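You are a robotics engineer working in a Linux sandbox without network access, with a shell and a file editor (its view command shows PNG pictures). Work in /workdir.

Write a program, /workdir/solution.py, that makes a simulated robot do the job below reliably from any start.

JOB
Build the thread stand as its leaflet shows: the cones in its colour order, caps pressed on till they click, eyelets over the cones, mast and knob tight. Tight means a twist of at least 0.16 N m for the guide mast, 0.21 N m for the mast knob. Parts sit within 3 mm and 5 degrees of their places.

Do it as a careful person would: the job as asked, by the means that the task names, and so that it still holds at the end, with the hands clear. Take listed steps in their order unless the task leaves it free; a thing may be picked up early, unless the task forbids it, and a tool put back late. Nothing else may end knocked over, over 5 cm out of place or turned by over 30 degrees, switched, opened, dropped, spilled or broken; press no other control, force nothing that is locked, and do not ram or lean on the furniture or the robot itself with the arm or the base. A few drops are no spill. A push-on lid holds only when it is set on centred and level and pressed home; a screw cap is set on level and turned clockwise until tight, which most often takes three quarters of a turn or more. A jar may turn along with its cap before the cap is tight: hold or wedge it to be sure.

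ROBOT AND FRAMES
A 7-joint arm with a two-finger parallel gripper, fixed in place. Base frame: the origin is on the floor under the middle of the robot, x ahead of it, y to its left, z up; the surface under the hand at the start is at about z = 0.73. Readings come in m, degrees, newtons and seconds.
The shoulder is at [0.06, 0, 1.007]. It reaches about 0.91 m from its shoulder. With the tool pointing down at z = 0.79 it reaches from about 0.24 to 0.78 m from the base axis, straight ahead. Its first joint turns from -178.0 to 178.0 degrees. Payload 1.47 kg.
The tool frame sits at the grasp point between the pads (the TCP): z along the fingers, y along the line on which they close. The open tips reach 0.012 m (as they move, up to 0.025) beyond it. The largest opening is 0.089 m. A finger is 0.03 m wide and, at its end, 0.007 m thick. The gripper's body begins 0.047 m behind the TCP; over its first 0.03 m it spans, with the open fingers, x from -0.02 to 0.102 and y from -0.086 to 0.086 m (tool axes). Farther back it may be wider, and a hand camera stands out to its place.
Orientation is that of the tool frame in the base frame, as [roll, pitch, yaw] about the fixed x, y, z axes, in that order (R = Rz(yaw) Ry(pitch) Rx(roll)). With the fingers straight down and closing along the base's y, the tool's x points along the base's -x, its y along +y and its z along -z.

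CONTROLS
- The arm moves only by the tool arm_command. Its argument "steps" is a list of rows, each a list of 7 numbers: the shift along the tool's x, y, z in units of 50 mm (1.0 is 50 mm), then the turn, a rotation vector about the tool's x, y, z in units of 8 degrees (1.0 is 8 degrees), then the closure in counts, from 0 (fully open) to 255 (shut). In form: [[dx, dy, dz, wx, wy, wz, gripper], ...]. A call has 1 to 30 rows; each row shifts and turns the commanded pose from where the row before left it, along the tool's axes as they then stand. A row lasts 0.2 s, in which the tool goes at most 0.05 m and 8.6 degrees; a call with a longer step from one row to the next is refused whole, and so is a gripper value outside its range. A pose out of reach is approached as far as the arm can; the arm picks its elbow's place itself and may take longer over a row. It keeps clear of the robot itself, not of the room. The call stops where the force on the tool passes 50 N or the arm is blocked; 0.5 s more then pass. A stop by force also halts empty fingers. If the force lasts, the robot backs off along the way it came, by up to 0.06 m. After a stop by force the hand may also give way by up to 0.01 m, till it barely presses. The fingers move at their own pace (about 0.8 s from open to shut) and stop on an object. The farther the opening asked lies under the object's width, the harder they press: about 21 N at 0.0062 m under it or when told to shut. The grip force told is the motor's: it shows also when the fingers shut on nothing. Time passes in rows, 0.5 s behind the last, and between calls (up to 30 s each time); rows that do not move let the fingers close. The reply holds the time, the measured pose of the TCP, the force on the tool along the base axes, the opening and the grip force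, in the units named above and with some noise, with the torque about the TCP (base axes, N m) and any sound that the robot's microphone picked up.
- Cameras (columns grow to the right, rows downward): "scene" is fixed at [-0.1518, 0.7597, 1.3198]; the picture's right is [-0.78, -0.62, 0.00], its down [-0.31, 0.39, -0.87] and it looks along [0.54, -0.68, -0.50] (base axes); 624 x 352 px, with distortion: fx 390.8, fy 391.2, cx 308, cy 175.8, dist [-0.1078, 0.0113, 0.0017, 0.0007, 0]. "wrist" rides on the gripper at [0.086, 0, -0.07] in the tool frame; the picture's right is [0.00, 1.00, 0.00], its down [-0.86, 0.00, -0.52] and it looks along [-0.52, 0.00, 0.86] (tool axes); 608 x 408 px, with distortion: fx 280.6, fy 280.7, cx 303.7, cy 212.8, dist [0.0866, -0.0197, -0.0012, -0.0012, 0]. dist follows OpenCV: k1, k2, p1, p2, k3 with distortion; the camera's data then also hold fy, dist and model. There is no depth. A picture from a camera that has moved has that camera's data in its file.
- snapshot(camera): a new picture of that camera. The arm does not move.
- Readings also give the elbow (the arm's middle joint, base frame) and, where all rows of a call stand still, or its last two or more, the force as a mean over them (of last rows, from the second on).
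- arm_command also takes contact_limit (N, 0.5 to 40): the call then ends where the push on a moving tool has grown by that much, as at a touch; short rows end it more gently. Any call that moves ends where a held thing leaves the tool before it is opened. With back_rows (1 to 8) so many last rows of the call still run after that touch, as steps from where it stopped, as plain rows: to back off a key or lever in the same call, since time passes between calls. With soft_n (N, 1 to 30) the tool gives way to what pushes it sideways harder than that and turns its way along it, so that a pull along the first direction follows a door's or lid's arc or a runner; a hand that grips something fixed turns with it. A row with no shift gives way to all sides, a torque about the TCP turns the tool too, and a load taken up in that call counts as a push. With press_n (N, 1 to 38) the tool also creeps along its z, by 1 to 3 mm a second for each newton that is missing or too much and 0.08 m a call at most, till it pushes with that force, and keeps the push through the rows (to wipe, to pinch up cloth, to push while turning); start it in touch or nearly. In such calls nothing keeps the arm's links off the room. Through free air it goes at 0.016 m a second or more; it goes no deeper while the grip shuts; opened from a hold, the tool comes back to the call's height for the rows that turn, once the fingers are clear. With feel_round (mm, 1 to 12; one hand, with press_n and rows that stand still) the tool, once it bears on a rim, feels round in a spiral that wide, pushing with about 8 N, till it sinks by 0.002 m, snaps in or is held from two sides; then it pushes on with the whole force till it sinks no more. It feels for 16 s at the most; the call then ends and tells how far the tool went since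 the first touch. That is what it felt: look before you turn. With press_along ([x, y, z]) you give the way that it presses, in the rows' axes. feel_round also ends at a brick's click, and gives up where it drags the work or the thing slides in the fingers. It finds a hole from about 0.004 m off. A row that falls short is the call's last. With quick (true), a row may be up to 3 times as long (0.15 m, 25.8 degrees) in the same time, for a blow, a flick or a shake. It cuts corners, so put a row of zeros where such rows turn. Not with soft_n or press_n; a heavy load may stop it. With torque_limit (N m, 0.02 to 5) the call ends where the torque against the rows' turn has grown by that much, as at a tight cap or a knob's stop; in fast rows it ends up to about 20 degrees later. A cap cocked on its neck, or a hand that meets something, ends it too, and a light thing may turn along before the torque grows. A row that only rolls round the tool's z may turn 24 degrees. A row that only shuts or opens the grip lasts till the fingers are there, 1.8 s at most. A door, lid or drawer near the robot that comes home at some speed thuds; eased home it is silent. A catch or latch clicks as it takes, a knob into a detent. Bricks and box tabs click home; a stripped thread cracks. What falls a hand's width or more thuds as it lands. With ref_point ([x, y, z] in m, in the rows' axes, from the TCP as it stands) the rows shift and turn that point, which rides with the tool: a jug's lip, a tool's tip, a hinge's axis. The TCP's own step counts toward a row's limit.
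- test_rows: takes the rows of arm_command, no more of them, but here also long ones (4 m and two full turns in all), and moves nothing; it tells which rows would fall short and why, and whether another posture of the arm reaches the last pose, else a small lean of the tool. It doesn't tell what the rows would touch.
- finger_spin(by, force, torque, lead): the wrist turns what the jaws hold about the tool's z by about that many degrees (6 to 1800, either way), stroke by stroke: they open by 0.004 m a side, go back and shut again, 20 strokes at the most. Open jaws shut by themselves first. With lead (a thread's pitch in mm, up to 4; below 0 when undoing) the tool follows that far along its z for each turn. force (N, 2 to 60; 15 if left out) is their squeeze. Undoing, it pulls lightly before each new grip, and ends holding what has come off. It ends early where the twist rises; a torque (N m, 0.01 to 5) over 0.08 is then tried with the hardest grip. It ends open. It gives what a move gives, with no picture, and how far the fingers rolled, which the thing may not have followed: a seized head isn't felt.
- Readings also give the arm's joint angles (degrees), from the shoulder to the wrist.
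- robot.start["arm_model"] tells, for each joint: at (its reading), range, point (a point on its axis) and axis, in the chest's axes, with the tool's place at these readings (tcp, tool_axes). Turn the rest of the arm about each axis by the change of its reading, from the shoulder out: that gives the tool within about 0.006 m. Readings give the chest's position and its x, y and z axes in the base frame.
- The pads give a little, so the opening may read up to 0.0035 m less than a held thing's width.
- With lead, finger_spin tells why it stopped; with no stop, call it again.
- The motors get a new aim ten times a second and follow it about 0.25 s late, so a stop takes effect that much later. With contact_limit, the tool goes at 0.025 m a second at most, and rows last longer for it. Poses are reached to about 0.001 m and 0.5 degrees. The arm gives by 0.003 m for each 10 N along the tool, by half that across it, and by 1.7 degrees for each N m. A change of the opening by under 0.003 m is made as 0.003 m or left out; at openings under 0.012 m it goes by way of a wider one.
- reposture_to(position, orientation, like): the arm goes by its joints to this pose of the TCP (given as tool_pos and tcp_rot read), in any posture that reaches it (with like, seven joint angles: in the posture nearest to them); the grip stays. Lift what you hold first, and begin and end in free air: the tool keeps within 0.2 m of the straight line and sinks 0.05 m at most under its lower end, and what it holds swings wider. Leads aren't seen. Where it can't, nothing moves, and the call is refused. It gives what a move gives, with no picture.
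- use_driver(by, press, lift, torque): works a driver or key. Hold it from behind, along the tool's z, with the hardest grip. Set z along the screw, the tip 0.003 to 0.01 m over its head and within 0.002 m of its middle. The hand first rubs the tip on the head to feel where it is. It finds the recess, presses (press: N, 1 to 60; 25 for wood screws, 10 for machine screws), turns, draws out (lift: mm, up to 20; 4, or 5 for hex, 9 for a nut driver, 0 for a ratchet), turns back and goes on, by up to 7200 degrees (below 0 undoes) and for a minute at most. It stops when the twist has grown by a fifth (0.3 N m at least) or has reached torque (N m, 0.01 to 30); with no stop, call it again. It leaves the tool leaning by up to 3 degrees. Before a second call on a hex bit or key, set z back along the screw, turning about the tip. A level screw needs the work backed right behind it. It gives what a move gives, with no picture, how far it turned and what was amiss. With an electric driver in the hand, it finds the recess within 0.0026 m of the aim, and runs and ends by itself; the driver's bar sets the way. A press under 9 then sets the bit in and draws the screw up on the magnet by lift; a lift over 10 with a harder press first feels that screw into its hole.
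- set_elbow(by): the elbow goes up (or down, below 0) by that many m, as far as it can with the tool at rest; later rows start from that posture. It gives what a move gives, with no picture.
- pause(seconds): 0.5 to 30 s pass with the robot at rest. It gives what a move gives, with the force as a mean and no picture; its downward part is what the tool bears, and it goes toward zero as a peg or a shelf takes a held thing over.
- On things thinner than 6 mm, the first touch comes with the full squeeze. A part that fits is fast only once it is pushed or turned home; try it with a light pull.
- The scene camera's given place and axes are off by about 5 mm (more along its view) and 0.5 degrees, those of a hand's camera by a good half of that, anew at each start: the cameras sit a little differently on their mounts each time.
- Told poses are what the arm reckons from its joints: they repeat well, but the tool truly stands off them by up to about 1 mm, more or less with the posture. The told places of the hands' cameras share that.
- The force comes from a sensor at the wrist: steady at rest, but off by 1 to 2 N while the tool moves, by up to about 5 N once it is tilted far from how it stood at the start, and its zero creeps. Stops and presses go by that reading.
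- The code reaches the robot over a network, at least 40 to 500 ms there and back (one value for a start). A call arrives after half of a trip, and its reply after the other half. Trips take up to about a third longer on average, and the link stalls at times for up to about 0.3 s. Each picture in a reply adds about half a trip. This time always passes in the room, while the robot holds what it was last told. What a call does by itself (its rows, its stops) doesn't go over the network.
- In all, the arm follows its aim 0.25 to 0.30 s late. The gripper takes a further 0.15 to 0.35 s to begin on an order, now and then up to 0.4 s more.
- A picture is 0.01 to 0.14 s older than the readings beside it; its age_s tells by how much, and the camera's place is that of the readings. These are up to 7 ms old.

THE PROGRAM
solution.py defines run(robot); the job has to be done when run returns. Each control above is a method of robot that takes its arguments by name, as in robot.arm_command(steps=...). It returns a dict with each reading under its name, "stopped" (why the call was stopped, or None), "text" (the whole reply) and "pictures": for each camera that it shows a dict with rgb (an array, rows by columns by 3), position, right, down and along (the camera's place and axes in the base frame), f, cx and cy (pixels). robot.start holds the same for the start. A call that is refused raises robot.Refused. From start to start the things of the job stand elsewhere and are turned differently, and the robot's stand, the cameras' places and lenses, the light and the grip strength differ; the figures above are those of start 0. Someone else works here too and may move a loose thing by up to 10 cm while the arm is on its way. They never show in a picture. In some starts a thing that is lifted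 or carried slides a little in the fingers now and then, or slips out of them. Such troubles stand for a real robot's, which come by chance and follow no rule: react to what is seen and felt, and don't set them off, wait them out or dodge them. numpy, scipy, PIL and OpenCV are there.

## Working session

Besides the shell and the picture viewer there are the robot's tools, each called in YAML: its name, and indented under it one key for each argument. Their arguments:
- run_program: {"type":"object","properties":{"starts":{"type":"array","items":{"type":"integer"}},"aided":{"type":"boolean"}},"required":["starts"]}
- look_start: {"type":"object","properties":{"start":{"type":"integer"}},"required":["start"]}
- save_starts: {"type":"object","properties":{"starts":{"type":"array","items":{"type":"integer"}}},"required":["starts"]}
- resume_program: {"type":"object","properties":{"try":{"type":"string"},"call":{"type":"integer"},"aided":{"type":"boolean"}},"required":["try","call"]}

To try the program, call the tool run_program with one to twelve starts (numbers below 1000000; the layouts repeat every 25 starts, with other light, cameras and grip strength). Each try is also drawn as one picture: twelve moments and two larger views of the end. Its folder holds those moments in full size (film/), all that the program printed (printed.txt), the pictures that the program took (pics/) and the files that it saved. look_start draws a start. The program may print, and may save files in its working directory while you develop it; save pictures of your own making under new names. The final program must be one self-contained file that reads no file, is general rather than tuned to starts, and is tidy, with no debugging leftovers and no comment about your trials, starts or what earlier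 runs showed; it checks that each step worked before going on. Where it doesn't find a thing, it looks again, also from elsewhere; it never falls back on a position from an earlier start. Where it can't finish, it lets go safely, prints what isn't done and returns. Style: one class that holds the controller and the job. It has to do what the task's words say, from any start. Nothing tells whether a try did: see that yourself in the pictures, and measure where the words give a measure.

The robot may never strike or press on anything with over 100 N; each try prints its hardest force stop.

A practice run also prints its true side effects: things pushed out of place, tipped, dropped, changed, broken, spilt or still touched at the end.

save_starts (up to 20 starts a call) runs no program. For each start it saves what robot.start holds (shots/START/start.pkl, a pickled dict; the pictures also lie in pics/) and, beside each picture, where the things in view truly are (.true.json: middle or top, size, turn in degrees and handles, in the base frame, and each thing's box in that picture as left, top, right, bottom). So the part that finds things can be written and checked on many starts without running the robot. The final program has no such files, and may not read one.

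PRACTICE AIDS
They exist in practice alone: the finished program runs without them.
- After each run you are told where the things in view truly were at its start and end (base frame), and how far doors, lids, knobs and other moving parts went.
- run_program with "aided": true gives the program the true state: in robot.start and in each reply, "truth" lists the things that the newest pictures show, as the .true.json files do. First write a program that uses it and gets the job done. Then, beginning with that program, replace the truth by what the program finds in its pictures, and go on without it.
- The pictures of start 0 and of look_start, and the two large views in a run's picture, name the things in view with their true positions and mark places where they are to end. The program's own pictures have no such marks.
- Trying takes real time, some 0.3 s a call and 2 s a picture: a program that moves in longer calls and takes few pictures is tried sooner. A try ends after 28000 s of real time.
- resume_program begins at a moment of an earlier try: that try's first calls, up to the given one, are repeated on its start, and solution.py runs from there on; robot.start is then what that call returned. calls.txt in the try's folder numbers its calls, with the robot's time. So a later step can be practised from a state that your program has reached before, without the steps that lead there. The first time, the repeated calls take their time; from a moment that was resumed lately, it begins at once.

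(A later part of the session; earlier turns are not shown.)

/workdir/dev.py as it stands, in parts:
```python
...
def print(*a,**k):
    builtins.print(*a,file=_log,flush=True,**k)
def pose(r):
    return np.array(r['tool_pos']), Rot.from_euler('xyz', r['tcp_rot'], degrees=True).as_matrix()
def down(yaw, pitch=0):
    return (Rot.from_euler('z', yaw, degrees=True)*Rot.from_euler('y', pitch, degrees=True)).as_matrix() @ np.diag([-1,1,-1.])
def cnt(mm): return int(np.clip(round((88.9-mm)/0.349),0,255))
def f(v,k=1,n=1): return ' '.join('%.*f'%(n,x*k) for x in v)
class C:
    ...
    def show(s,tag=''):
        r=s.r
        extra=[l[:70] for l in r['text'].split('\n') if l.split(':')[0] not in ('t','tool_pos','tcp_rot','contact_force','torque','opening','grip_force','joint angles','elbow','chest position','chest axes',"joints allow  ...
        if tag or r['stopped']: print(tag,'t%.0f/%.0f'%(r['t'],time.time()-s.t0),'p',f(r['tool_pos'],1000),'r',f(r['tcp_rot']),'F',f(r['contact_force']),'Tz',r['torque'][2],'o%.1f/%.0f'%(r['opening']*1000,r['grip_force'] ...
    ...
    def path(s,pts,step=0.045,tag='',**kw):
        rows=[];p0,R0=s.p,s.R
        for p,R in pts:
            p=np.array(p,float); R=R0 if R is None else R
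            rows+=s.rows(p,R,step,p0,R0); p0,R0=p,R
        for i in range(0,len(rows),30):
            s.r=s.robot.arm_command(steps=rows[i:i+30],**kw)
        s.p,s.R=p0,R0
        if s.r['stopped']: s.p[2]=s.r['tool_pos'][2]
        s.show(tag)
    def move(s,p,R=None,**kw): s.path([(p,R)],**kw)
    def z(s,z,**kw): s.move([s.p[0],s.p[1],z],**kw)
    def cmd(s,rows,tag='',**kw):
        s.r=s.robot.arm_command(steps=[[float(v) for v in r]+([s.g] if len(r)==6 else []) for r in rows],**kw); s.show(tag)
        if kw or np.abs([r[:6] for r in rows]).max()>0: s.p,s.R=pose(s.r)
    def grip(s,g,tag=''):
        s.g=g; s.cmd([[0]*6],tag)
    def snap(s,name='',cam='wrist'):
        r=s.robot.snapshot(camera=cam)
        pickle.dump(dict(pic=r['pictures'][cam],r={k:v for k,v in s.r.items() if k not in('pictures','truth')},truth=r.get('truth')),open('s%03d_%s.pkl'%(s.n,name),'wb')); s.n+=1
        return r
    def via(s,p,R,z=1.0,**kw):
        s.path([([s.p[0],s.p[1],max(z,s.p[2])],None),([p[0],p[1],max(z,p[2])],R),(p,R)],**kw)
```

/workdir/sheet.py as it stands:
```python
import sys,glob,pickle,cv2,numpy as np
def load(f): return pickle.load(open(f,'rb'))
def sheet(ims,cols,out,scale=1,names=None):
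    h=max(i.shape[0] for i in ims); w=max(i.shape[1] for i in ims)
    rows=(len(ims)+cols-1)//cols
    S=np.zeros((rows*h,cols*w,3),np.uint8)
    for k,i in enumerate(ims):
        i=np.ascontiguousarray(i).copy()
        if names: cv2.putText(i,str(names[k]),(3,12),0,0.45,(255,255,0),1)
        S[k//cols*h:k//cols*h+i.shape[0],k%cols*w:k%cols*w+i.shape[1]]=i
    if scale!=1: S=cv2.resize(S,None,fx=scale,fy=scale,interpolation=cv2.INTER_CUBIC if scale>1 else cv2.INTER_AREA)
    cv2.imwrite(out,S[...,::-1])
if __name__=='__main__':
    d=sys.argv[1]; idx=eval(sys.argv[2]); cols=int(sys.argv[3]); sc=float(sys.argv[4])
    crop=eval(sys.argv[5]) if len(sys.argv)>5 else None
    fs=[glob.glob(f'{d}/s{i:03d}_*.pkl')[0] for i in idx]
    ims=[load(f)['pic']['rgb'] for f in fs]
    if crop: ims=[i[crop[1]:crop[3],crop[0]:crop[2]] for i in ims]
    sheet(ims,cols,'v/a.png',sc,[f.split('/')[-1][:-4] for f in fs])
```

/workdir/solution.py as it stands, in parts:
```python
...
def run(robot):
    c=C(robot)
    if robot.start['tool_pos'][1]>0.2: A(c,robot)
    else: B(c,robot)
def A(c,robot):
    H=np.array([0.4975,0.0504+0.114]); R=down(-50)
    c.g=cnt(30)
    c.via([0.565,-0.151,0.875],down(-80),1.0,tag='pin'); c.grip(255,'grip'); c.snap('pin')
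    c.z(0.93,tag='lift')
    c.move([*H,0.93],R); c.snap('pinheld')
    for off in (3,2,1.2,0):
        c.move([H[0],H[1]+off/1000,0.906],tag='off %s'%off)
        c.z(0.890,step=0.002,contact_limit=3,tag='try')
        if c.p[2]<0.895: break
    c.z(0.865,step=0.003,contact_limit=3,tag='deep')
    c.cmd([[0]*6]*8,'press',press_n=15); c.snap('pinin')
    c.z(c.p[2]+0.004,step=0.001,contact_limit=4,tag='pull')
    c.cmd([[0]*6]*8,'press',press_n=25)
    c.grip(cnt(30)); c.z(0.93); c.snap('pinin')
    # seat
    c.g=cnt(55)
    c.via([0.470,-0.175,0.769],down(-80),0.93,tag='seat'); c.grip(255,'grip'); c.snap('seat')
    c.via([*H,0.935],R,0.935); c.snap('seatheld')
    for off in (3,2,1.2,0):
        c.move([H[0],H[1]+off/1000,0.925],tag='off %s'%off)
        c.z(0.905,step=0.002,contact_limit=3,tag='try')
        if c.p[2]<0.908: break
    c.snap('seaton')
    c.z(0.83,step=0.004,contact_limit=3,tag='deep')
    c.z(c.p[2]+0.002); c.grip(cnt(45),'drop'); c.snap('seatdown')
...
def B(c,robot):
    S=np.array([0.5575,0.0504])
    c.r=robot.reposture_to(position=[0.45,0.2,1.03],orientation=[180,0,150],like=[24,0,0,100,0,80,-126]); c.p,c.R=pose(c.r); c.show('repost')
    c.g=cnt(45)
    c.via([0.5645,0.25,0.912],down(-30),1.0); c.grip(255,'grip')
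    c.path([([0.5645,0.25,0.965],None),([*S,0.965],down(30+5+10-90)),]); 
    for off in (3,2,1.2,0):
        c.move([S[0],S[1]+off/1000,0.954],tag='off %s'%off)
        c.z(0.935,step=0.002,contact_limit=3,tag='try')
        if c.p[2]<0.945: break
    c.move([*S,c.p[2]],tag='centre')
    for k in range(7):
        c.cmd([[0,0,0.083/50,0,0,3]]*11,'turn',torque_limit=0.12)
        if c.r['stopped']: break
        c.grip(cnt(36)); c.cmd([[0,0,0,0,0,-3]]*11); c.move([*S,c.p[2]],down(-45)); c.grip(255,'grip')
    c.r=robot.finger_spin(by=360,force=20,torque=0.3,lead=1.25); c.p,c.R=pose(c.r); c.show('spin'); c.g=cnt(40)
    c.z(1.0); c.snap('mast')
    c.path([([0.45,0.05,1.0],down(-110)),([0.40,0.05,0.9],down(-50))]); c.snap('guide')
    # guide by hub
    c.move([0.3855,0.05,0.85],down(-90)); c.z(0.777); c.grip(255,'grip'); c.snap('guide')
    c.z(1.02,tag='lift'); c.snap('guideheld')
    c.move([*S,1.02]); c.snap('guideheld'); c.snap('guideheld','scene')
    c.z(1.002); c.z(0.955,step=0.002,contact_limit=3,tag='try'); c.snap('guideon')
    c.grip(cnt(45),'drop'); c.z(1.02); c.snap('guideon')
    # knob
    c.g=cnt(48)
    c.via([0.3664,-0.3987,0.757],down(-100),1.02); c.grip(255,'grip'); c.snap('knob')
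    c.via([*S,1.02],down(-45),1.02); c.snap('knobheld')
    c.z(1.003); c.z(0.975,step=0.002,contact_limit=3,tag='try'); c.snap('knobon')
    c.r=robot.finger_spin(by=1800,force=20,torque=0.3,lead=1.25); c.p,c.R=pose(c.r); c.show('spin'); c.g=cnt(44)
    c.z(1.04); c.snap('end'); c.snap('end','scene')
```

```bash
cd /workdir && python3 - <<'EOF'
from sheet import *
fs=[glob.glob(f'runs/007_start0/s{i:03d}_*')[0] for i in (0,1,4,7,8,12)]+[glob.glob(f'runs/007_start25/s{i:03d}_*')[0] for i in (4,7,8,9,10,11)]
sheet([load(f)['pic']['rgb'] for f in fs],3,'v/a.png',1,[f[5:] for f in fs])
print(load(glob.glob('runs/007_start25/s011*')[0])['r'])
print(load(glob.glob('runs/007_start0/s001*')[0])['r']['text'])
EOF
ls runs/007_start25/*.pkl
```

```text
{'stopped': None, 'text': "t: 178.1\ntool_pos: [0.5566, 0.05, 1.0392]\ntcp_rot: [179.8, 0.1, -145.4]\ncontact_force: [0.1, 0.2, -0.6]\ntorque: [-0.03, 0.05, 0.0]\nopening: 0.0445\ngrip_force: 0.1\njoint angles: [12.1, 3.8, -6.7, 100.6, 0.7, 75.6, 150.6]\nelbow: [0.1309, 0.0092, 1.2959]\njoints allow a turn about the tool's z of: [20.0, -320.0]\nchest position: [-0.0, -0.0002, 1.007]\nchest axes: [[1.0, 0.0, 0.0], [0.0, 1.0, 0.0], [0.0, 0.0, 1.0]]\nstops so far: 1, the hardest at 50 N", 't': 178.1, 'tool_pos': [0.5566, 0.05, 1.0392], 'tcp_rot': [179.8, 0.1, -145.4], 'contact_force': [0.1, 0.2, -0.6], 'torque': [-0.03, 0.05, 0.0], 'opening': 0.0445, 'grip_force': 0.1, 'joint angles': [12.1, 3.8, -6.7, 100.6, 0.7, 75.6, 150.6], 'elbow': [0.1309, 0.0092, 1.2959], "joints allow a turn about the tool's z of": [20.0, -320.0], 'chest position': [-0.0, -0.0002, 1.007], 'chest axes': [[1.0, 0.0, 0.0], [0.0, 1.0, 0.0], [0.0, 0.0, 1.0]], 'stops so far': '1, the hardest at 50 N'}
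t: 10.9
tool_pos: [0.4973, 0.1644, 0.9293]
tcp_rot: [-180.0, 0.2, 129.9]
contact_force: [0.1, 0.2, 0.2]
torque: [-0.02, 0.02, 0.0]
opening: 0.0
grip_force: 16.6
joint angles: [30.3, 1.8, -9.7, 121.3, 0.1, 56.8, -109.4]
elbow: [0.1171, 0.023, 1.2979]
joints allow a turn about the tool's z of: [280.0, -60.0]
chest position: [-0.0001, -0.0001, 1.0071]
chest axes: [[1.0, 0.0001, 0.0], [-0.0001, 1.0, 0.0], [0.0, 0.0, 1.0]]
stopped in row 8: the held thing left the tool; the commanded pose is now the measured one
runs/007_start25/s000_mast.pkl
runs/007_start25/s001_guide.pkl
runs/007_start25/s002_guide.pkl
runs/007_start25/s003_guideheld.pkl
runs/007_start25/s004_guideheld.pkl
runs/007_start25/s005_guideheld.pkl
runs/007_start25/s006_guideon.pkl
runs/007_start25/s007_guideon.pkl
runs/007_start25/s008_knob.pkl
runs/007_start25/s009_knobheld.pkl
runs/007_start25/s010_knobon.pkl
runs/007_start25/s011_end.pkl
runs/007_start25/s012_end.pkl
```

View /workdir/v/a.png

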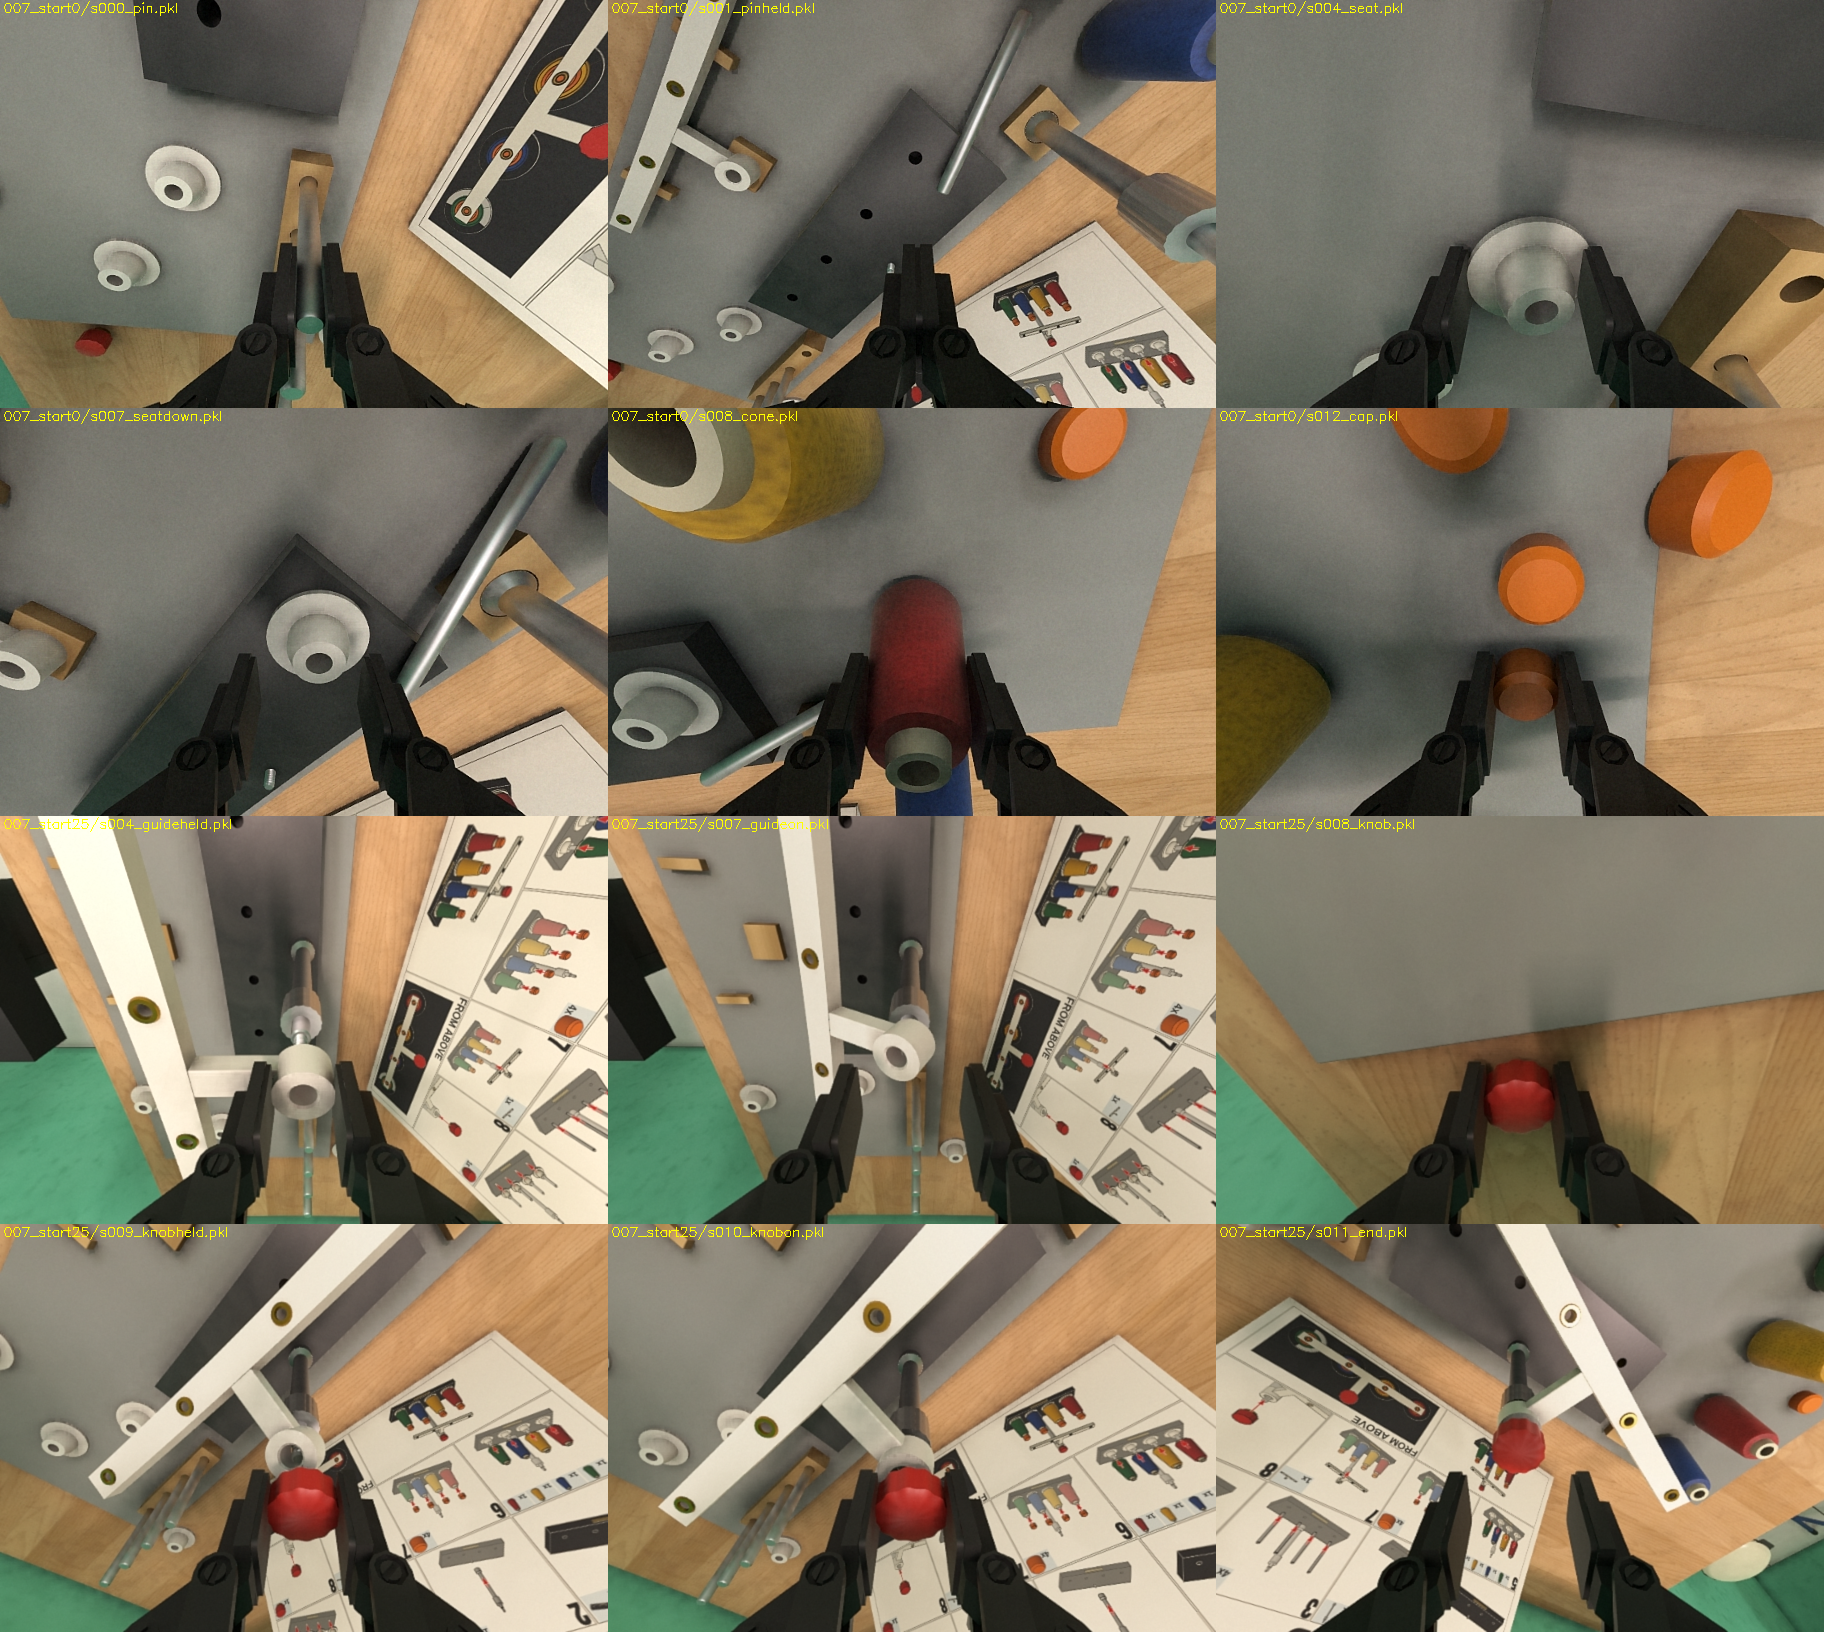

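```bash
cd /workdir
python3 - <<'EOF'
s=open('dev.py').read()
s=s.replace("""        if kw or np.abs([r[:6] for r in rows]).max()>0: s.p,s.R=pose(s.r)
""","""        if kw or np.abs([r[:6] for r in rows]).max()>0: s.p,s.R=pose(s.r)
        if 'press_n' in kw: s.p[2]-=s.r['contact_force'][2]*0.0003
""")
s=s.replace("""        if s.r['stopped']: s.p[2]=s.r['tool_pos'][2]
""","""        if s.r['stopped']: s.p[2]=s.r['tool_pos'][2]
        elif np.linalg.norm(s.p-s.r['tool_pos'])>0.0015 and np.linalg.norm(s.r['contact_force'])<3: print('resync',f(s.r['tool_pos']-s.p,1000)); s.p=np.array(s.r['tool_pos'])
""")
open('dev.py','w').write(s)
s=open('solution.py').read()
s=s.replace("""    if robot.start['tool_pos'][1]>0.2: A(c,robot)""","""    c.r=robot.reposture_to(position=[0.45,0.2,1.03],orientation=[180,0,150],like=[24,0,0,100,0,80,-126]); c.p,c.R=pose(c.r); c.show('repost')
    if abs(robot.start['tool_pos'][1]+0.0519)<0.002: A(c,robot)""")
s=s.replace("""    S=np.array([0.5575,0.0504])
    c.r=robot.reposture_to(position=[0.45,0.2,1.03],orientation=[180,0,150],like=[24,0,0,100,0,80,-126]); c.p,c.R=pose(c.r); c.show('repost')
""","""    S=np.array([0.5575,0.0504])
""")
s=s.replace("for off in (3,2,1.2,0):\n        c.move([S[0]","for off in (1.2,0):\n        c.move([S[0]")
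s=s.replace("""    c.z(c.p[2]+0.004,step=0.001,contact_limit=4,tag='pull')
    c.cmd([[0]*6]*8,'press',press_n=25)
    c.grip(cnt(30)); c.z(0.93)""","""    c.cmd([[0]*6]*8,'press',press_n=25)
    c.z(c.p[2]+0.016,step=0.002,tag='pull')
    c.z(0.865,step=0.003,contact_limit=15,tag='deep')
    c.grip(cnt(30)); c.z(0.93)""")
s=s.replace("c.via([0.470,-0.175,0.769]","c.via([0.470,-0.175,0.768]")
a=s.index("    c.path([([0.45,0.05,1.0]"); b=s.index("    # knob")
s=s[:a]+"""    c.path([([0.45,0.05,1.0],down(-110)),([0.353,0.05,0.95],down(180))]); c.g=cnt(32); c.z(0.84); c.snap('guide')
    c.z(0.79); c.z(0.771,step=0.004,contact_limit=5); c.grip(255,'grip'); c.snap('guide')
    c.z(1.02,tag='lift'); c.snap('guideheld')
    c.move([S[0]-0.0325,S[1],1.0]); c.snap('guideheld')
    c.z(0.95,step=0.002,contact_limit=4,tag='try'); c.snap('guideon')
    if c.p[2]>0.96: c.cmd([[0]*6]*3,'feel',press_n=10,feel_round=3)
    c.grip(cnt(32),'drop'); c.z(1.02); c.snap('guideon')
    c.move([0.45,-0.1,1.02],down(-110))
"""+s[b:]
s=s.replace("""    c.r=robot.finger_spin(by=1800,force=20,torque=0.3,lead=1.25); c.p,c.R=pose(c.r); c.show('spin'); c.g=cnt(44)""","""    for k in range(9):
        c.cmd([[0,0,0.083/50,0,0,3]]*11,'turn',torque_limit=0.12); c.snap('turn')
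        if c.r['stopped']: break
        c.grip(cnt(40)); c.cmd([[0,0,0,0,0,-3]]*11); c.move([*S,c.p[2]],down(-45)); c.grip(255,'grip')
    c.r=robot.finger_spin(by=360,force=20,torque=0.3,lead=1.25); c.p,c.R=pose(c.r); c.show('spin'); c.g=cnt(44)""")
s=s.replace("c.z(1.003); c.z(0.975","c.z(1.003); c.z(0.97")
open('solution.py','w').write(s)
EOF
(for i in $(seq 8); do sleep 30; top -b -n1 | head -12; done > top.log 2>&1 &)
```

```text
(no output)
```

run_program:
  starts: [25,50]
  aided: true

```text
start 25: the program ran to its end; ended at 105 s after 69 calls; force stops 0; side effects: none; picture: runs/008_start25/film.png
truly, at the start (base frame, m): spool pin middle [0.565, -0.151, 0.81], turned -90.0 degrees; cone seat middle [0.47, -0.175, 0.751], turned -90.0 degrees; red thread cone middle [0.478, 0.33, 0.791], turned 125.0 degrees; spool pin middle [0.565, -0.197, 0.81], turned -90.0 degrees; cone seat middle [0.416, -0.272, 0.751], turned 50.0 degrees; yellow thread cone middle [0.383, 0.305, 0.791], turned -105.0 degrees; spool pin middle [0.565, -0.243, 0.81], turned -90.0 degrees; cone seat middle [0.304, -0.206, 0.751], turned -39.0 degrees; blue thread cone middle [0.56, 0.325, 0.791], turned -90.0 degrees; spool pin middle [0.565, -0.289, 0.81], turned -90.0 degrees; cone seat middle [0.643, -0.352, 0.742], turned 85.0 degrees; green thread cone middle [0.298, 0.288, 0.791], turned 5.0 degrees; thread guide middle [0.358, 0.05, 0.761], turned -90.0 degrees; spool cap middle [0.342, 0.481, 0.744], turned 133.0 degrees; spool cap middle [0.403, 0.414, 0.748], turned 8.0 degrees; spool cap middle [0.305, 0.412, 0.748], turned -52.0 degrees
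truly, at the end (base frame, m): spool pin middle [0.511, 0.098, 0.77], turned 11.0 degrees; cone seat middle [0.487, 0.199, 0.776], turned -70.0 degrees; red thread cone middle [0.481, 0.321, 0.762], turned 81.0 degrees; spool pin middle [0.565, -0.197, 0.81], turned -90.0 degrees; cone seat middle [0.416, -0.272, 0.751], turned 50.0 degrees; yellow thread cone middle [0.382, 0.307, 0.791], turned -103.0 degrees; spool pin middle [0.565, -0.243, 0.81], turned -90.0 degrees; cone seat middle [0.304, -0.206, 0.751], turned -39.0 degrees; blue thread cone middle [0.56, 0.325, 0.791], turned -90.0 degrees; spool pin middle [0.565, -0.289, 0.81], turned -90.0 degrees; cone seat middle [0.643, -0.352, 0.742], turned 85.0 degrees; green thread cone middle [0.298, 0.288, 0.791], turned 5.0 degrees; thread guide middle [0.358, 0.05, 0.761], turned -90.0 degrees; spool cap middle [0.342, 0.481, 0.744], turned 133.0 degrees; spool cap middle [0.505, 0.18, 0.782], turned 39.0 degrees; spool cap middle [0.305, 0.412, 0.748], turned -52.0 degrees

start 50: the program ran to its end; ended at 220 s after 119 calls; force stops 0; side effects: none; picture: runs/008_start50/film.png
truly, at the start (base frame, m): spool pin middle [0.565, -0.151, 0.81], turned -90.0 degrees; cone seat middle [0.47, -0.175, 0.751], turned -90.0 degrees; red thread cone middle [0.478, 0.33, 0.791], turned 125.0 degrees; spool pin middle [0.565, -0.197, 0.81], turned -90.0 degrees; cone seat middle [0.416, -0.272, 0.751], turned 50.0 degrees; yellow thread cone middle [0.383, 0.305, 0.791], turned -105.0 degrees; spool pin middle [0.565, -0.243, 0.81], turned -90.0 degrees; cone seat middle [0.304, -0.206, 0.751], turned -39.0 degrees; blue thread cone middle [0.56, 0.325, 0.791], turned -90.0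 degrees; spool pin middle [0.565, -0.289, 0.81], turned -90.0 degrees; cone seat middle [0.643, -0.352, 0.742], turned 85.0 degrees; green thread cone middle [0.298, 0.288, 0.791], turned 5.0 degrees; thread guide middle [0.358, 0.05, 0.761], turned -90.0 degrees; spool cap middle [0.342, 0.481, 0.744], turned 133.0 degrees; spool cap middle [0.403, 0.414, 0.748], turned 8.0 degrees; spool cap middle [0.305, 0.412, 0.748], turned -52.0 degrees
truly, at the end (base frame, m): spool pin middle [0.565, -0.151, 0.81], turned -90.0 degrees; cone seat middle [0.47, -0.175, 0.751], turned -90.0 degrees; red thread cone middle [0.478, 0.33, 0.791], turned 125.0 degrees; spool pin middle [0.565, -0.197, 0.81], turned -90.0 degrees; cone seat middle [0.416, -0.272, 0.751], turned 50.0 degrees; yellow thread cone middle [0.383, 0.305, 0.791], turned -105.0 degrees; spool pin middle [0.565, -0.243, 0.81], turned -90.0 degrees; cone seat middle [0.304, -0.206, 0.751], turned -39.0 degrees; blue thread cone middle [0.56, 0.325, 0.791], turned -90.0 degrees; spool pin middle [0.565, -0.289, 0.81], turned -90.0 degrees; cone seat middle [0.643, -0.352, 0.742], turned 85.0 degrees; green thread cone middle [0.298, 0.288, 0.791], turned 5.0 degrees; thread guide middle [0.389, 0.047, 0.761], turned -92.0 degrees; spool cap middle [0.342, 0.481, 0.744], turned 134.0 degrees; spool cap middle [0.403, 0.414, 0.748], turned 8.0 degrees; spool cap middle [0.305, 0.412, 0.748], turned -52.0 degrees
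```

```bash
cd /workdir; tail -12 top.log; for d in $(ls -d runs/* | tail -2); do echo $d; cat $d/log.txt | sed 's/the force on the tool changed.*/touch/; s/mean force: .[^]]*.//; s/ J3.7 [-0-9]* [-0-9]*//; s/ r [-0-9.]* [-0-9.]* / /' ; done
```

```text
top - 19:59:16 up 42 min,  0 users,  load average: 0.09, 0.02, 0.01
Tasks: 87 total, 1 running, 86 sleep, 0 d-sleep, 0 stopped, 0 zombie
%Cpu(s):  0.0 us,  0.0 sy,  0.0 ni,100.0 id,  0.0 wa,  0.0 hi,  0.0 si,  0.0 st 
MiB Mem :   3984.7 total,   3722.3 free,    331.9 used,    105.8 buff/cache     
MiB Swap:      0.0 total,      0.0 free,      0.0 used.   3652.8 avail Mem 

  PID USER      PR  NI    VIRT    RES    SHR S  %CPU  %MEM     TIME+ COMMAND
    1 root      10 -10   67016  14276   9900 S   5.0   0.3   0:07.24 process_a+
    2 root      20   0       0      0      0 S   0.0   0.0   0:00.00 kthreadd
    3 root      20   0       0      0      0 S   0.0   0.0   0:00.00 pool_work+
    4 root       0 -20       0      0      0 I   0.0   0.0   0:00.00 kworker/R+
    5 root       0 -20       0      0      0 I   0.0   0.0   0:00.00 kworker/R+
runs/008_start25
repost t6/7 p 450.1 200.0 1029.8 150.2 F 0.0 0.2 -0.1 Tz 0.01 o88.8/0
resync -1.0 -1.4 0.6
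pin t10/12 p 564.0 -152.4 875.6 99.8 F 0.1 0.0 0.0 Tz -0.01 o29.6/0
grip t11/16 p 563.4 -151.4 875.5 99.8 F 0.7 -0.1 -0.2 Tz 0.0 o11.5/28 
lift t13/21 p 563.7 -152.0 930.0 99.8 F 0.1 0.2 -0.6 Tz 0.0 o11.5/27
off 3 t16/29 p 498.3 168.6 906.0 129.7 F 0.1 0.1 -0.5 Tz 0.0 o11.5/28
try t17/34 p 498.4 168.7 900.6 129.7 F -0.1 -0.1 0.2 Tz 0.01 o11.5/28 stopped in row 5: touch
off 2 t18/37 p 498.2 167.1 905.3 129.7 F -0.1 0.1 -0.8 Tz -0.01 o11.5/28
try t20/42 p 498.5 167.4 900.4 129.7 F 0.1 0.1 0.3 Tz -0.01 o11.5/28 stopped in row 6: touch
off 1.2 t20/44 p 498.7 166.2 906.1 129.7 F -0.1 0.2 -0.5 Tz 0.0 o11.5/28
try t22/48 p 498.6 166.3 900.5 129.7 F 0.1 0.2 0.1 Tz 0.0 o11.5/28 stopped in row 5: touch
resync 1.3 0.7 -0.4
off 0 t23/50 p 498.8 165.1 905.6 129.7 F 0.0 0.2 -0.7 Tz 0.0 o11.5/28
try t24/56 p 498.7 165.7 900.5 129.7 F 0.1 0.0 0.3 Tz -0.01 o11.5/29 stopped in row 5: touch
deep t26/60 p 498.2 165.4 900.5 129.7 F 0.0 0.1 0.4 Tz 0.0 o11.5/28 stopped in row 2: touch
press t28/70 p 501.0 166.1 900.1 129.7 F -2.3 -1.5 15.9 Tz 0.0 o12.0/28 
press t30/80 p 501.9 164.5 891.6 129.6 F -2.4 -3.1 20.5 Tz 0.0 o12.0/28 
resync -4.1 0.9 -7.0
pull t32/89 p 497.8 165.4 894.5 129.6 F 0.2 0.2 -0.7 Tz -0.01 o11.5/27
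deep t34/95 p 499.1 165.9 891.6 129.6 F 0.3 -0.3 0.9 Tz -0.02 o11.5/28 stopped in row 6: touch
resync 1.5 -0.5 -1.6
seat t40/108 p 471.5 -175.5 766.4 100.2 F 0.1 0.2 -0.5 Tz 0.0 o54.7/0
grip t42/117 p 470.9 -174.9 767.6 100.2 F 0.1 0.1 2.4 Tz 0.0 o32.3/27 
resync -1.1 0.2 1.4
off 3 t46/128 p 497.7 167.0 925.1 130.3 F 0.1 -0.1 -0.2 Tz -0.01 o32.3/28
try t49/133 p 497.1 167.0 904.9 130.3 F 0.1 0.0 -0.3 Tz 0.0 o32.3/28
deep t53/143 p 497.7 168.0 830.9 130.3 F 0.4 0.2 -0.2 Tz -0.01 o32.3/28
drop t55/147 p 497.6 167.7 833.0 130.3 F 0.1 0.0 -0.3 Tz -0.01 o45.6/0 
resync -0.5 0.5 2.3
cone t60/153 p 477.5 330.5 837.3 170.2 F 0.4 0.0 0.2 Tz -0.01 o65.6/0
grip t62/160 p 477.2 330.2 836.9 170.2 F 0.2 0.3 -0.1 Tz 0.0 o40.0/28 
try t67/172 p 498.4 164.0 959.6 130.2 F 0.0 0.0 -1.0 Tz 0.0 o40.0/28
deep t72/181 p 498.7 164.1 894.4 130.2 F 0.1 0.2 0.1 Tz -0.01 o40.0/28 stopped in row 19: touch
drop t73/188 p 498.7 164.1 894.4 130.2 F 0.1 0.1 0.0 Tz -0.01 o55.7/0 
resync -0.1 0.1 1.9
cap t77/195 p 402.9 414.1 767.9 170.1 F 0.3 0.6 0.1 Tz 0.0 o44.8/0
grip t79/200 p 402.0 413.9 767.3 170.1 F 0.3 0.3 0.2 Tz 0.01 o27.5/28 
resync 0.8 -0.9 -1.7
off 2.5 t83/210 p 497.7 167.7 920.1 130.5 F 0.5 0.1 -0.1 Tz 0.01 o27.5/28
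try t86/215 p 497.5 167.3 895.3 130.4 F 0.3 -0.2 0.0 Tz -0.01 o27.5/28
off 1.2 t87/217 p 497.4 165.7 920.2 130.4 F 0.1 0.0 -0.1 Tz 0.0 o27.5/28
try t90/222 p 497.7 166.2 895.6 130.4 F 0.0 0.2 0.1 Tz 0.0 o27.5/27
off 0 t91/223 p 497.5 164.6 920.9 130.4 F 0.1 0.2 0.0 Tz 0.0 o27.5/28
try t94/229 p 497.7 164.6 895.7 130.4 F 0.1 0.1 0.2 Tz 0.01 o27.5/27
press 8 t96/234 p 497.8 165.0 876.0 130.4 F 0.2 0.0 0.0 Tz -0.02 o27.5/27 
press 14 t98/238 p 497.0 164.9 840.9 130.5 F 0.1 0.0 0.0 Tz 0.0 o27.5/28 
press 20 t99/243 p 500.0 167.2 821.9 130.1 F -1.3 0.4 14.5 Tz 0.01 o27.5/28 
press 28 t101/250 p 502.4 169.0 808.9 130.2 F -2.3 1.7 24.2 Tz -0.01 o27.2/28 
drop t104/259 p 502.8 169.1 810.3 130.2 F 0.1 0.1 0.0 Tz 0.0 o44.5/0 
resync -3.4 -3.3 -7.7
runs/008_start50
repost t2/3 p 450.2 199.9 1029.8 150.1 F -0.2 0.3 -0.1 Tz 0.01 o88.7/0
grip t7/12 p 564.2 250.9 912.5 150.0 F -0.2 0.2 0.2 Tz 0.0 o26.0/28 
off 1.2 t10/19 p 556.5 51.7 953.8 135.1 F -0.3 0.2 -1.1 Tz 0.0 o26.0/28
try t12/25 p 556.7 50.8 942.6 135.0 F -2.8 -1.0 -0.9 Tz -0.01 o26.0/28 stopped in row 7: touch
centre t13/29 p 556.7 50.8 942.6 135.0 F -2.7 -0.9 -0.9 Tz -0.02 o26.0/28
turn t16/43 p 556.5 49.6 941.6 -129.2 F -1.6 -3.4 0.8 Tz 0.02 o26.0/28
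grip t23/59 p 557.2 50.0 941.4 134.7 F -2.0 -1.2 0.5 Tz -0.01 o25.7/28 
turn t26/72 p 557.3 50.6 940.4 -129.4 F -2.6 -1.5 1.0 Tz 0.02 o25.7/28
grip t32/85 p 557.2 50.4 940.3 134.9 F -2.0 -1.1 0.7 Tz 0.0 o25.1/28 
turn t35/99 p 557.0 50.3 939.3 -129.1 F -3.6 -1.4 0.8 Tz 0.02 o25.1/28
grip t42/113 p 557.6 49.7 939.2 134.7 F -0.5 -0.9 0.5 Tz 0.0 o25.1/28 
turn t45/127 p 557.7 50.9 938.3 -129.0 F -1.0 1.4 0.4 Tz -0.03 o25.1/28
grip t51/140 p 557.1 50.0 938.2 134.8 F -0.9 -0.8 0.3 Tz 0.0 o26.0/28 
turn t55/159 p 557.2 50.3 937.3 -129.2 F -2.3 1.0 0.0 Tz 0.02 o26.0/28
grip t62/169 p 556.9 50.4 936.9 134.7 F -1.1 -1.1 0.5 Tz -0.01 o26.0/28 
turn t63/178 p 558.6 51.2 936.5 27.5 F 3.2 -0.3 0.2 Tz -0.03 o25.1/28 stopped in row 6: the torque grew by the amount asked; the commanded p
spin t76/210 p 559.0 50.2 936.5 -0.9 F -0.2 -0.1 0.2 Tz 0.0 o38.4/0  fingers rolled: 20.0 strokes: 2 stopped: the twist at the wrist rose to the torque asked for
 t86/226 p 352.8 50.3 775.3 0.1 F -0.1 0.1 0.1 Tz 0.0 o32.5/0 stopped in row 5: touch
grip t87/231 p 352.9 50.3 775.7 0.1 F -1.1 -0.4 2.4 Tz -0.01 o16.1/27 
lift t89/237 p 352.3 50.9 923.0 0.1 F -0.2 -0.1 0.0 Tz 0.01 o0.0/23 stopped in row 4: the held thing left the tool; the commanded pose is 
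resync -0.7 1.2 1.0
try t97/246 p 524.3 51.6 951.0 0.1 F -0.2 -0.4 0.2 Tz 0.0 o0.0/22
drop t99/249 p 524.4 51.7 951.3 0.1 F -0.2 -0.3 0.2 Tz 0.0 o31.9/0 
resync 0.9 -0.8 0.9
grip t108/261 p 368.0 -399.6 758.1 80.1 F 0.0 -0.1 0.5 Tz 0.0 o30.1/28 
resync -1.8 1.0 -0.3
try t116/277 p 556.0 51.5 996.8 135.1 F -0.4 -0.2 1.2 Tz 0.0 o30.1/28 stopped in row 6: touch
turn t119/288 p 556.4 51.6 996.4 -128.5 F 2.0 1.2 1.5 Tz 0.0 o30.1/27
grip t126/301 p 557.8 49.6 995.8 134.7 F -0.4 0.0 0.3 Tz -0.01 o29.5/28 
turn t129/314 p 557.7 50.6 994.9 -129.4 F -2.0 1.3 0.6 Tz 0.03 o29.5/28
grip t136/327 p 556.7 50.1 994.3 135.2 F 0.2 0.1 0.6 Tz -0.02 o29.1/28 
turn t139/340 p 556.8 50.2 993.4 -128.8 F 0.1 -0.1 0.4 Tz 0.01 o29.1/28
grip t145/354 p 557.5 50.2 993.7 134.6 F -2.3 -1.4 0.9 Tz 0.02 o29.1/28 
turn t148/369 p 557.4 50.6 992.7 -129.2 F -0.6 -0.6 0.2 Tz 0.02 o29.1/28
grip t155/381 p 557.6 50.2 992.6 134.7 F -0.5 -0.3 0.8 Tz 0.02 o29.5/28 
turn t158/393 p 557.2 50.4 991.5 -129.3 F -0.7 0.3 0.3 Tz 0.03 o29.5/28
grip t165/406 p 557.8 49.8 991.8 135.1 F -0.1 -2.0 0.1 Tz 0.0 o30.1/28 
turn t168/419 p 557.8 50.8 990.8 -129.1 F -0.7 0.3 2.7 Tz 0.02 o30.1/28
grip t174/430 p 557.4 50.0 990.1 134.7 F -0.4 0.2 0.0 Tz 0.01 o29.5/28 
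turn t177/441 p 557.3 50.6 989.2 -129.7 F -0.6 0.7 0.4 Tz 0.03 o29.5/28
grip t184/453 p 557.4 50.0 989.0 135.1 F -1.0 -0.5 0.2 Tz 0.0 o29.1/28 
turn t187/465 p 557.5 50.6 988.0 -129.3 F -0.7 -0.2 0.1 Tz 0.03 o29.1/28
grip t194/477 p 557.6 50.3 988.0 134.9 F -1.2 -0.7 0.7 Tz 0.01 o29.1/28 
turn t196/493 p 557.3 50.4 987.3 -129.3 F -0.6 0.2 0.5 Tz 0.03 o29.1/28
grip t203/508 p 557.3 49.9 987.0 134.8 F -0.9 -0.1 0.6 Tz 0.02 o29.5/28 
spin t218/548 p 557.0 50.0 986.6 144.8 F -0.1 0.4 0.0 Tz 0.01 o45.0/0  fingers rolled: 46.0 strokes: 2 stopped: the twist at the wrist rose to the torque asked for
```

```bash
cd /workdir
cat > solution.py <<'EOF'
import sys; sys.path.insert(0,'/workdir')
from dev import *
def run(robot):
    c=C(robot)
    g=[t for t in robot.start['truth'] if t['name']=='thread guide'][0]
    if not (g['yaw']==-90 and abs(g['centre'][1]-0.05)<0.001 and abs(g['centre'][0]-0.358)<0.002): return survey(c,robot,g)
    st=int(os.getcwd().split('start')[-1])
    c.r=robot.reposture_to(position=[0.45,0.2,1.03],orientation=[180,0,150],like=[24,0,0,100,0,80,-126]); c.p,c.R=pose(c.r)
    {25:A,75:A,100:G,125:B}[st](c,robot)
def survey(c,robot,g):
    a=g['yaw']+90; Q=Rot.from_euler('z',a,degrees=True).as_matrix(); o=np.array([*g['centre'][:2],0])
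    L=lambda x,y,z: o+Q@np.array([x,y,0])/1000+[0,0,z/1000]
    p=L(60,0,1080); az=np.degrees(np.arctan2(p[1],p[0]-0.06))
    c.r=robot.reposture_to(position=p.tolist(),orientation=[180,0,a+90],like=[az,0,0,100,0,80,-90]); c.p,c.R=pose(c.r); c.show('rep')
    c.snap('a')
    c.move(L(80,-150,1080),down(a-90,10)); c.snap('s')
    c.move(L(150,-300,1080),down(a-180,15)); c.snap('s')
    c.move(L(150,0,1080),down(a-180,15)); c.snap('s')
    c.move(L(150,300,1080),down(a-180,15)); c.snap('s')
    c.move(L(80,180,1080),down(a-270,10)); c.snap('s')
    c.move(L(110,-20,1000),down(a-300,0)); c.snap('c')
    c.move(L(120,0,880),down(a-300,-20)); c.snap('c')
    c.move(L(130,0,880),down(a-180,25)); c.snap('c')
    c.move(L(120,0,880),down(a-70,-20)); c.snap('c')
    c.move(L(120,0,950),down(a-40,0),tag='x'); c.snap('c')
    T=[t for t in robot.start['truth'] if ('seat' in t['name'] or 'cap' in t['name']) and t['tilt']>5][:2]
    for t in T:
        p=np.array(t['centre']); az=np.degrees(np.arctan2(p[1],p[0]-0.06)); r=np.hypot(p[1],p[0]-0.06)
        c.path([([c.p[0],c.p[1],1.03],None)]); c.move([*(p[:2]*0.9),1.03],down(az-60))
        c.move([*(p[:2]*0.9),0.92]); c.snap('t')
        c.move([*(p[:2]*0.95),0.92],down(az-170,-0+20),tag='t'); c.snap('t')
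        c.move([*(p[:2]*0.9),1.03],down(az-60))
def servo(c,xy,z,R):
    for k in range(4):
        p,Rm=pose(c.r); e=np.array(xy)-(p+Rm@c.tip)[:2]
        print('err',f(e,1000))
        if np.linalg.norm(e)<0.0004: break
        c.move(c.p+[*e,0])
def A(c,robot):
    H=np.array([0.4975,0.0504+0.114]); R=down(-50); big=int(os.getcwd().split('start')[-1])==75
    c.g=cnt(30)
    c.via([0.565,-0.151,0.875],down(-80),1.0); c.grip(255,'grip'); p,Rm=pose(c.r); c.tip=Rm.T@(np.array([0.565,-0.1508,0.739])-p); c.tip[1]=0
    c.z(0.925); c.move([*H,0.925],R); c.z(0.905); servo(c,H+[0,0.0025*big],0.905,R); c.snap('pinheld')
    c.z(0.890,step=0.003,contact_limit=3,tag='try')
    if c.p[2]>0.897: c.cmd([[0]*6]*2,'feel',press_n=8,feel_round=4)
    c.z(0.865,step=0.003,contact_limit=4,tag='deep')
    c.cmd([[0]*6]*6,'press',press_n=12); c.cmd([[0]*6]*6,'press',press_n=24); c.snap('pinin')
    c.z(c.p[2]+0.014,step=0.002,tag='pull')
    c.z(0.865,step=0.003,contact_limit=15,tag='deep')
    c.grip(cnt(30)); c.z(0.93,tag='up'); c.snap('pinin')
    c.g=cnt(50)
    c.via([0.470,-0.175,0.769],down(-80),0.93); c.grip(255,'grip'); p,Rm=pose(c.r); c.tip=Rm.T@(np.array([0.47,-0.175,0.739])-p); c.tip[1]=0
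    c.via([*H,0.922],R,0.935); servo(c,H+[0,0.0015*big],0,R); c.snap('seatheld')
    c.z(0.905,step=0.002,contact_limit=3,tag='try')
    if c.p[2]>0.908: c.cmd([[0]*6]*2,'feel',press_n=8,feel_round=4)
    c.z(0.83,step=0.005,contact_limit=3,tag='deep')
    c.z(c.p[2]+0.003); c.grip(cnt(45),'drop'); c.snap('seatdown')
    c.z(0.93); c.snap('seatdown')
    c.g=cnt(65)
    c.via([0.478,0.330,0.835],down(-10),0.93); c.grip(255,'grip')
    c.via([H[0],H[1]+0.002*big,1.0],R,1.0); c.snap('coneheld')
    c.z(0.85,step=0.005,contact_limit=3,tag='deep'); c.snap('coneon')
    c.grip(cnt(55),'drop'); c.z(0.93); c.snap('coneon')
    c.g=cnt(45)
    c.via([0.403,0.414,0.766],down(-10),0.93); c.grip(255,'grip'); p,Rm=pose(c.r); c.tip=Rm.T@(np.array([0.403,0.414,0.739])-p); c.tip[1]=0
    c.via([*H,0.918],R,0.93); servo(c,H+[0,0.0015*big],0,R); c.snap('capheld')
    c.z(0.89,step=0.002,contact_limit=3,tag='try'); c.snap('capon')
    if big: c.cmd([[0]*6]*2,'feel',press_n=8,feel_round=4)
    for F in (8,14,20,28): c.cmd([[0]*6]*6,'press %d'%F,press_n=F)
    c.snap('capon'); c.grip(cnt(45),'drop'); c.z(0.93); c.snap('capon')
def G(c,robot):
    sc=robot.start['pictures']['scene']; cp=np.array(sc['position']); al=np.array(sc['along'])
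    p=cp+al*0.45; p[2]=max(p[2]-0.08,1.0); print('cam',cp,p)
    yaw=np.degrees(np.arctan2(al[1],al[0]))
    c.move(p,down(yaw+10),tag='x')
    c.move(p,down(yaw),tag='x')
    for w in (89,55,28,0): c.grip(cnt(w)); c.snap('g%d'%w,'scene')
    c.move(p,down(yaw-90),tag='x'); c.snap('side','scene'); c.grip(0); c.snap('side','scene')
    c.move([0.45,0.2,1.0],down(-70))
    rng=np.random.default_rng(0); D=[]
    for k in range(40):
        d=rng.normal(size=3)*[0.001,0.003,0.01,0.0005][k%4]; c.cmd2=None
        rows=c.rows(c.p+d,c.R); c.r=robot.arm_command(steps=rows); c.p=c.p+d
        D.append((c.p.copy(),c.r['tool_pos'],c.r['tcp_rot'],c.r['joint angles']))
    pickle.dump(D,open('acc.pk','wb'))
    print(robot.test_rows(steps=[[0,4,0,0,0,0,0],[0,0,0,0,0,-20,0],[20,0,0,0,0,0,0]]))
def B(c,robot):
    S=np.array([0.5575,0.0504])
    c.g=cnt(45)
    c.via([0.5645,0.25,0.912],down(-30),1.0); c.grip(255,'grip'); p,Rm=pose(c.r); c.tip=Rm.T@(np.array([0.5645,0.25,0.739])-p); c.tip[1]=0
    c.path([([0.5645,0.25,0.965],None),([*S,0.965],down(-25)),([*S,0.954],None)]); servo(c,S,0,0)
    c.z(0.935,step=0.002,contact_limit=3,tag='try')
    if c.p[2]>0.945: c.cmd([[0]*6]*2,'feel',press_n=8,feel_round=4)
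    c.move([*S,c.p[2]])
    def spin(w):
        for k in range(9):
            c.cmd([[0,0,0.083/50,0,0,3]]*12,'turn',torque_limit=0.12)
            if c.r['stopped']: break
            if w>38: c.snap('turn')
            c.cmd([[0]*6+[cnt(w)]]+[[0,0,0,0,0,0,cnt(w)]]*3+[[0,0,0,0,0,-3,cnt(w)]]*12); c.move([*S,c.p[2]],down(-25)) if 0 else None; c.grip(255)
    spin(36)
    c.r=robot.finger_spin(by=360,force=20,torque=0.25,lead=1.25); c.p,c.R=pose(c.r); c.show('spin'); c.g=cnt(40)
    c.z(1.01); c.snap('mast')
    c.move([0.351,0.05,1.01],down(180)); c.g=cnt(32); c.z(0.84); c.snap('guide')
    c.z(0.79); c.z(0.771,step=0.004,contact_limit=4,tag='t'); c.z(c.p[2]+0.001); c.grip(255,'grip'); c.snap('guide'); p,Rm=pose(c.r); c.tip=Rm.T@(np.array([0.3855,0.05,0.751])-p); c.tip[1]=0
    c.z(1.01,tag='lift'); c.snap('guideheld')
    c.move([S[0]-0.0345,S[1],1.01]); c.z(1.0); servo(c,S,0,0); c.snap('guideheld')
    c.z(0.95,step=0.002,contact_limit=4,tag='try'); c.snap('guideon')
    if c.p[2]>0.966: c.cmd([[0]*6]*3,'feel',press_n=10,feel_round=3)
    c.grip(cnt(32),'drop'); c.z(1.02); c.snap('guideon')
    c.move([0.45,-0.1,1.02],down(-110))
    c.g=cnt(48)
    c.via([0.3664,-0.3987,0.757],down(-100),1.02); c.grip(255,'grip'); p,Rm=pose(c.r); c.tip=Rm.T@(np.array([0.3664,-0.3987,0.73])-p); c.tip[1]=0
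    c.via([*S,1.003],down(-25),1.02); servo(c,S,0,0); c.snap('knobheld')
    c.z(0.97,step=0.002,contact_limit=3,tag='try'); c.snap('knobon')
    spin(40); c.snap('pre')
    for T in (0.3,0.45,0.7,1.0):
        c.r=robot.finger_spin(by=200,force=20,torque=T,lead=1.25); c.p,c.R=pose(c.r); c.show('spin %s'%T); c.g=cnt(44); c.snap('spun')
    c.z(1.04); c.snap('end'); c.snap('end','scene')
EOF
```

```text
(no output)
```

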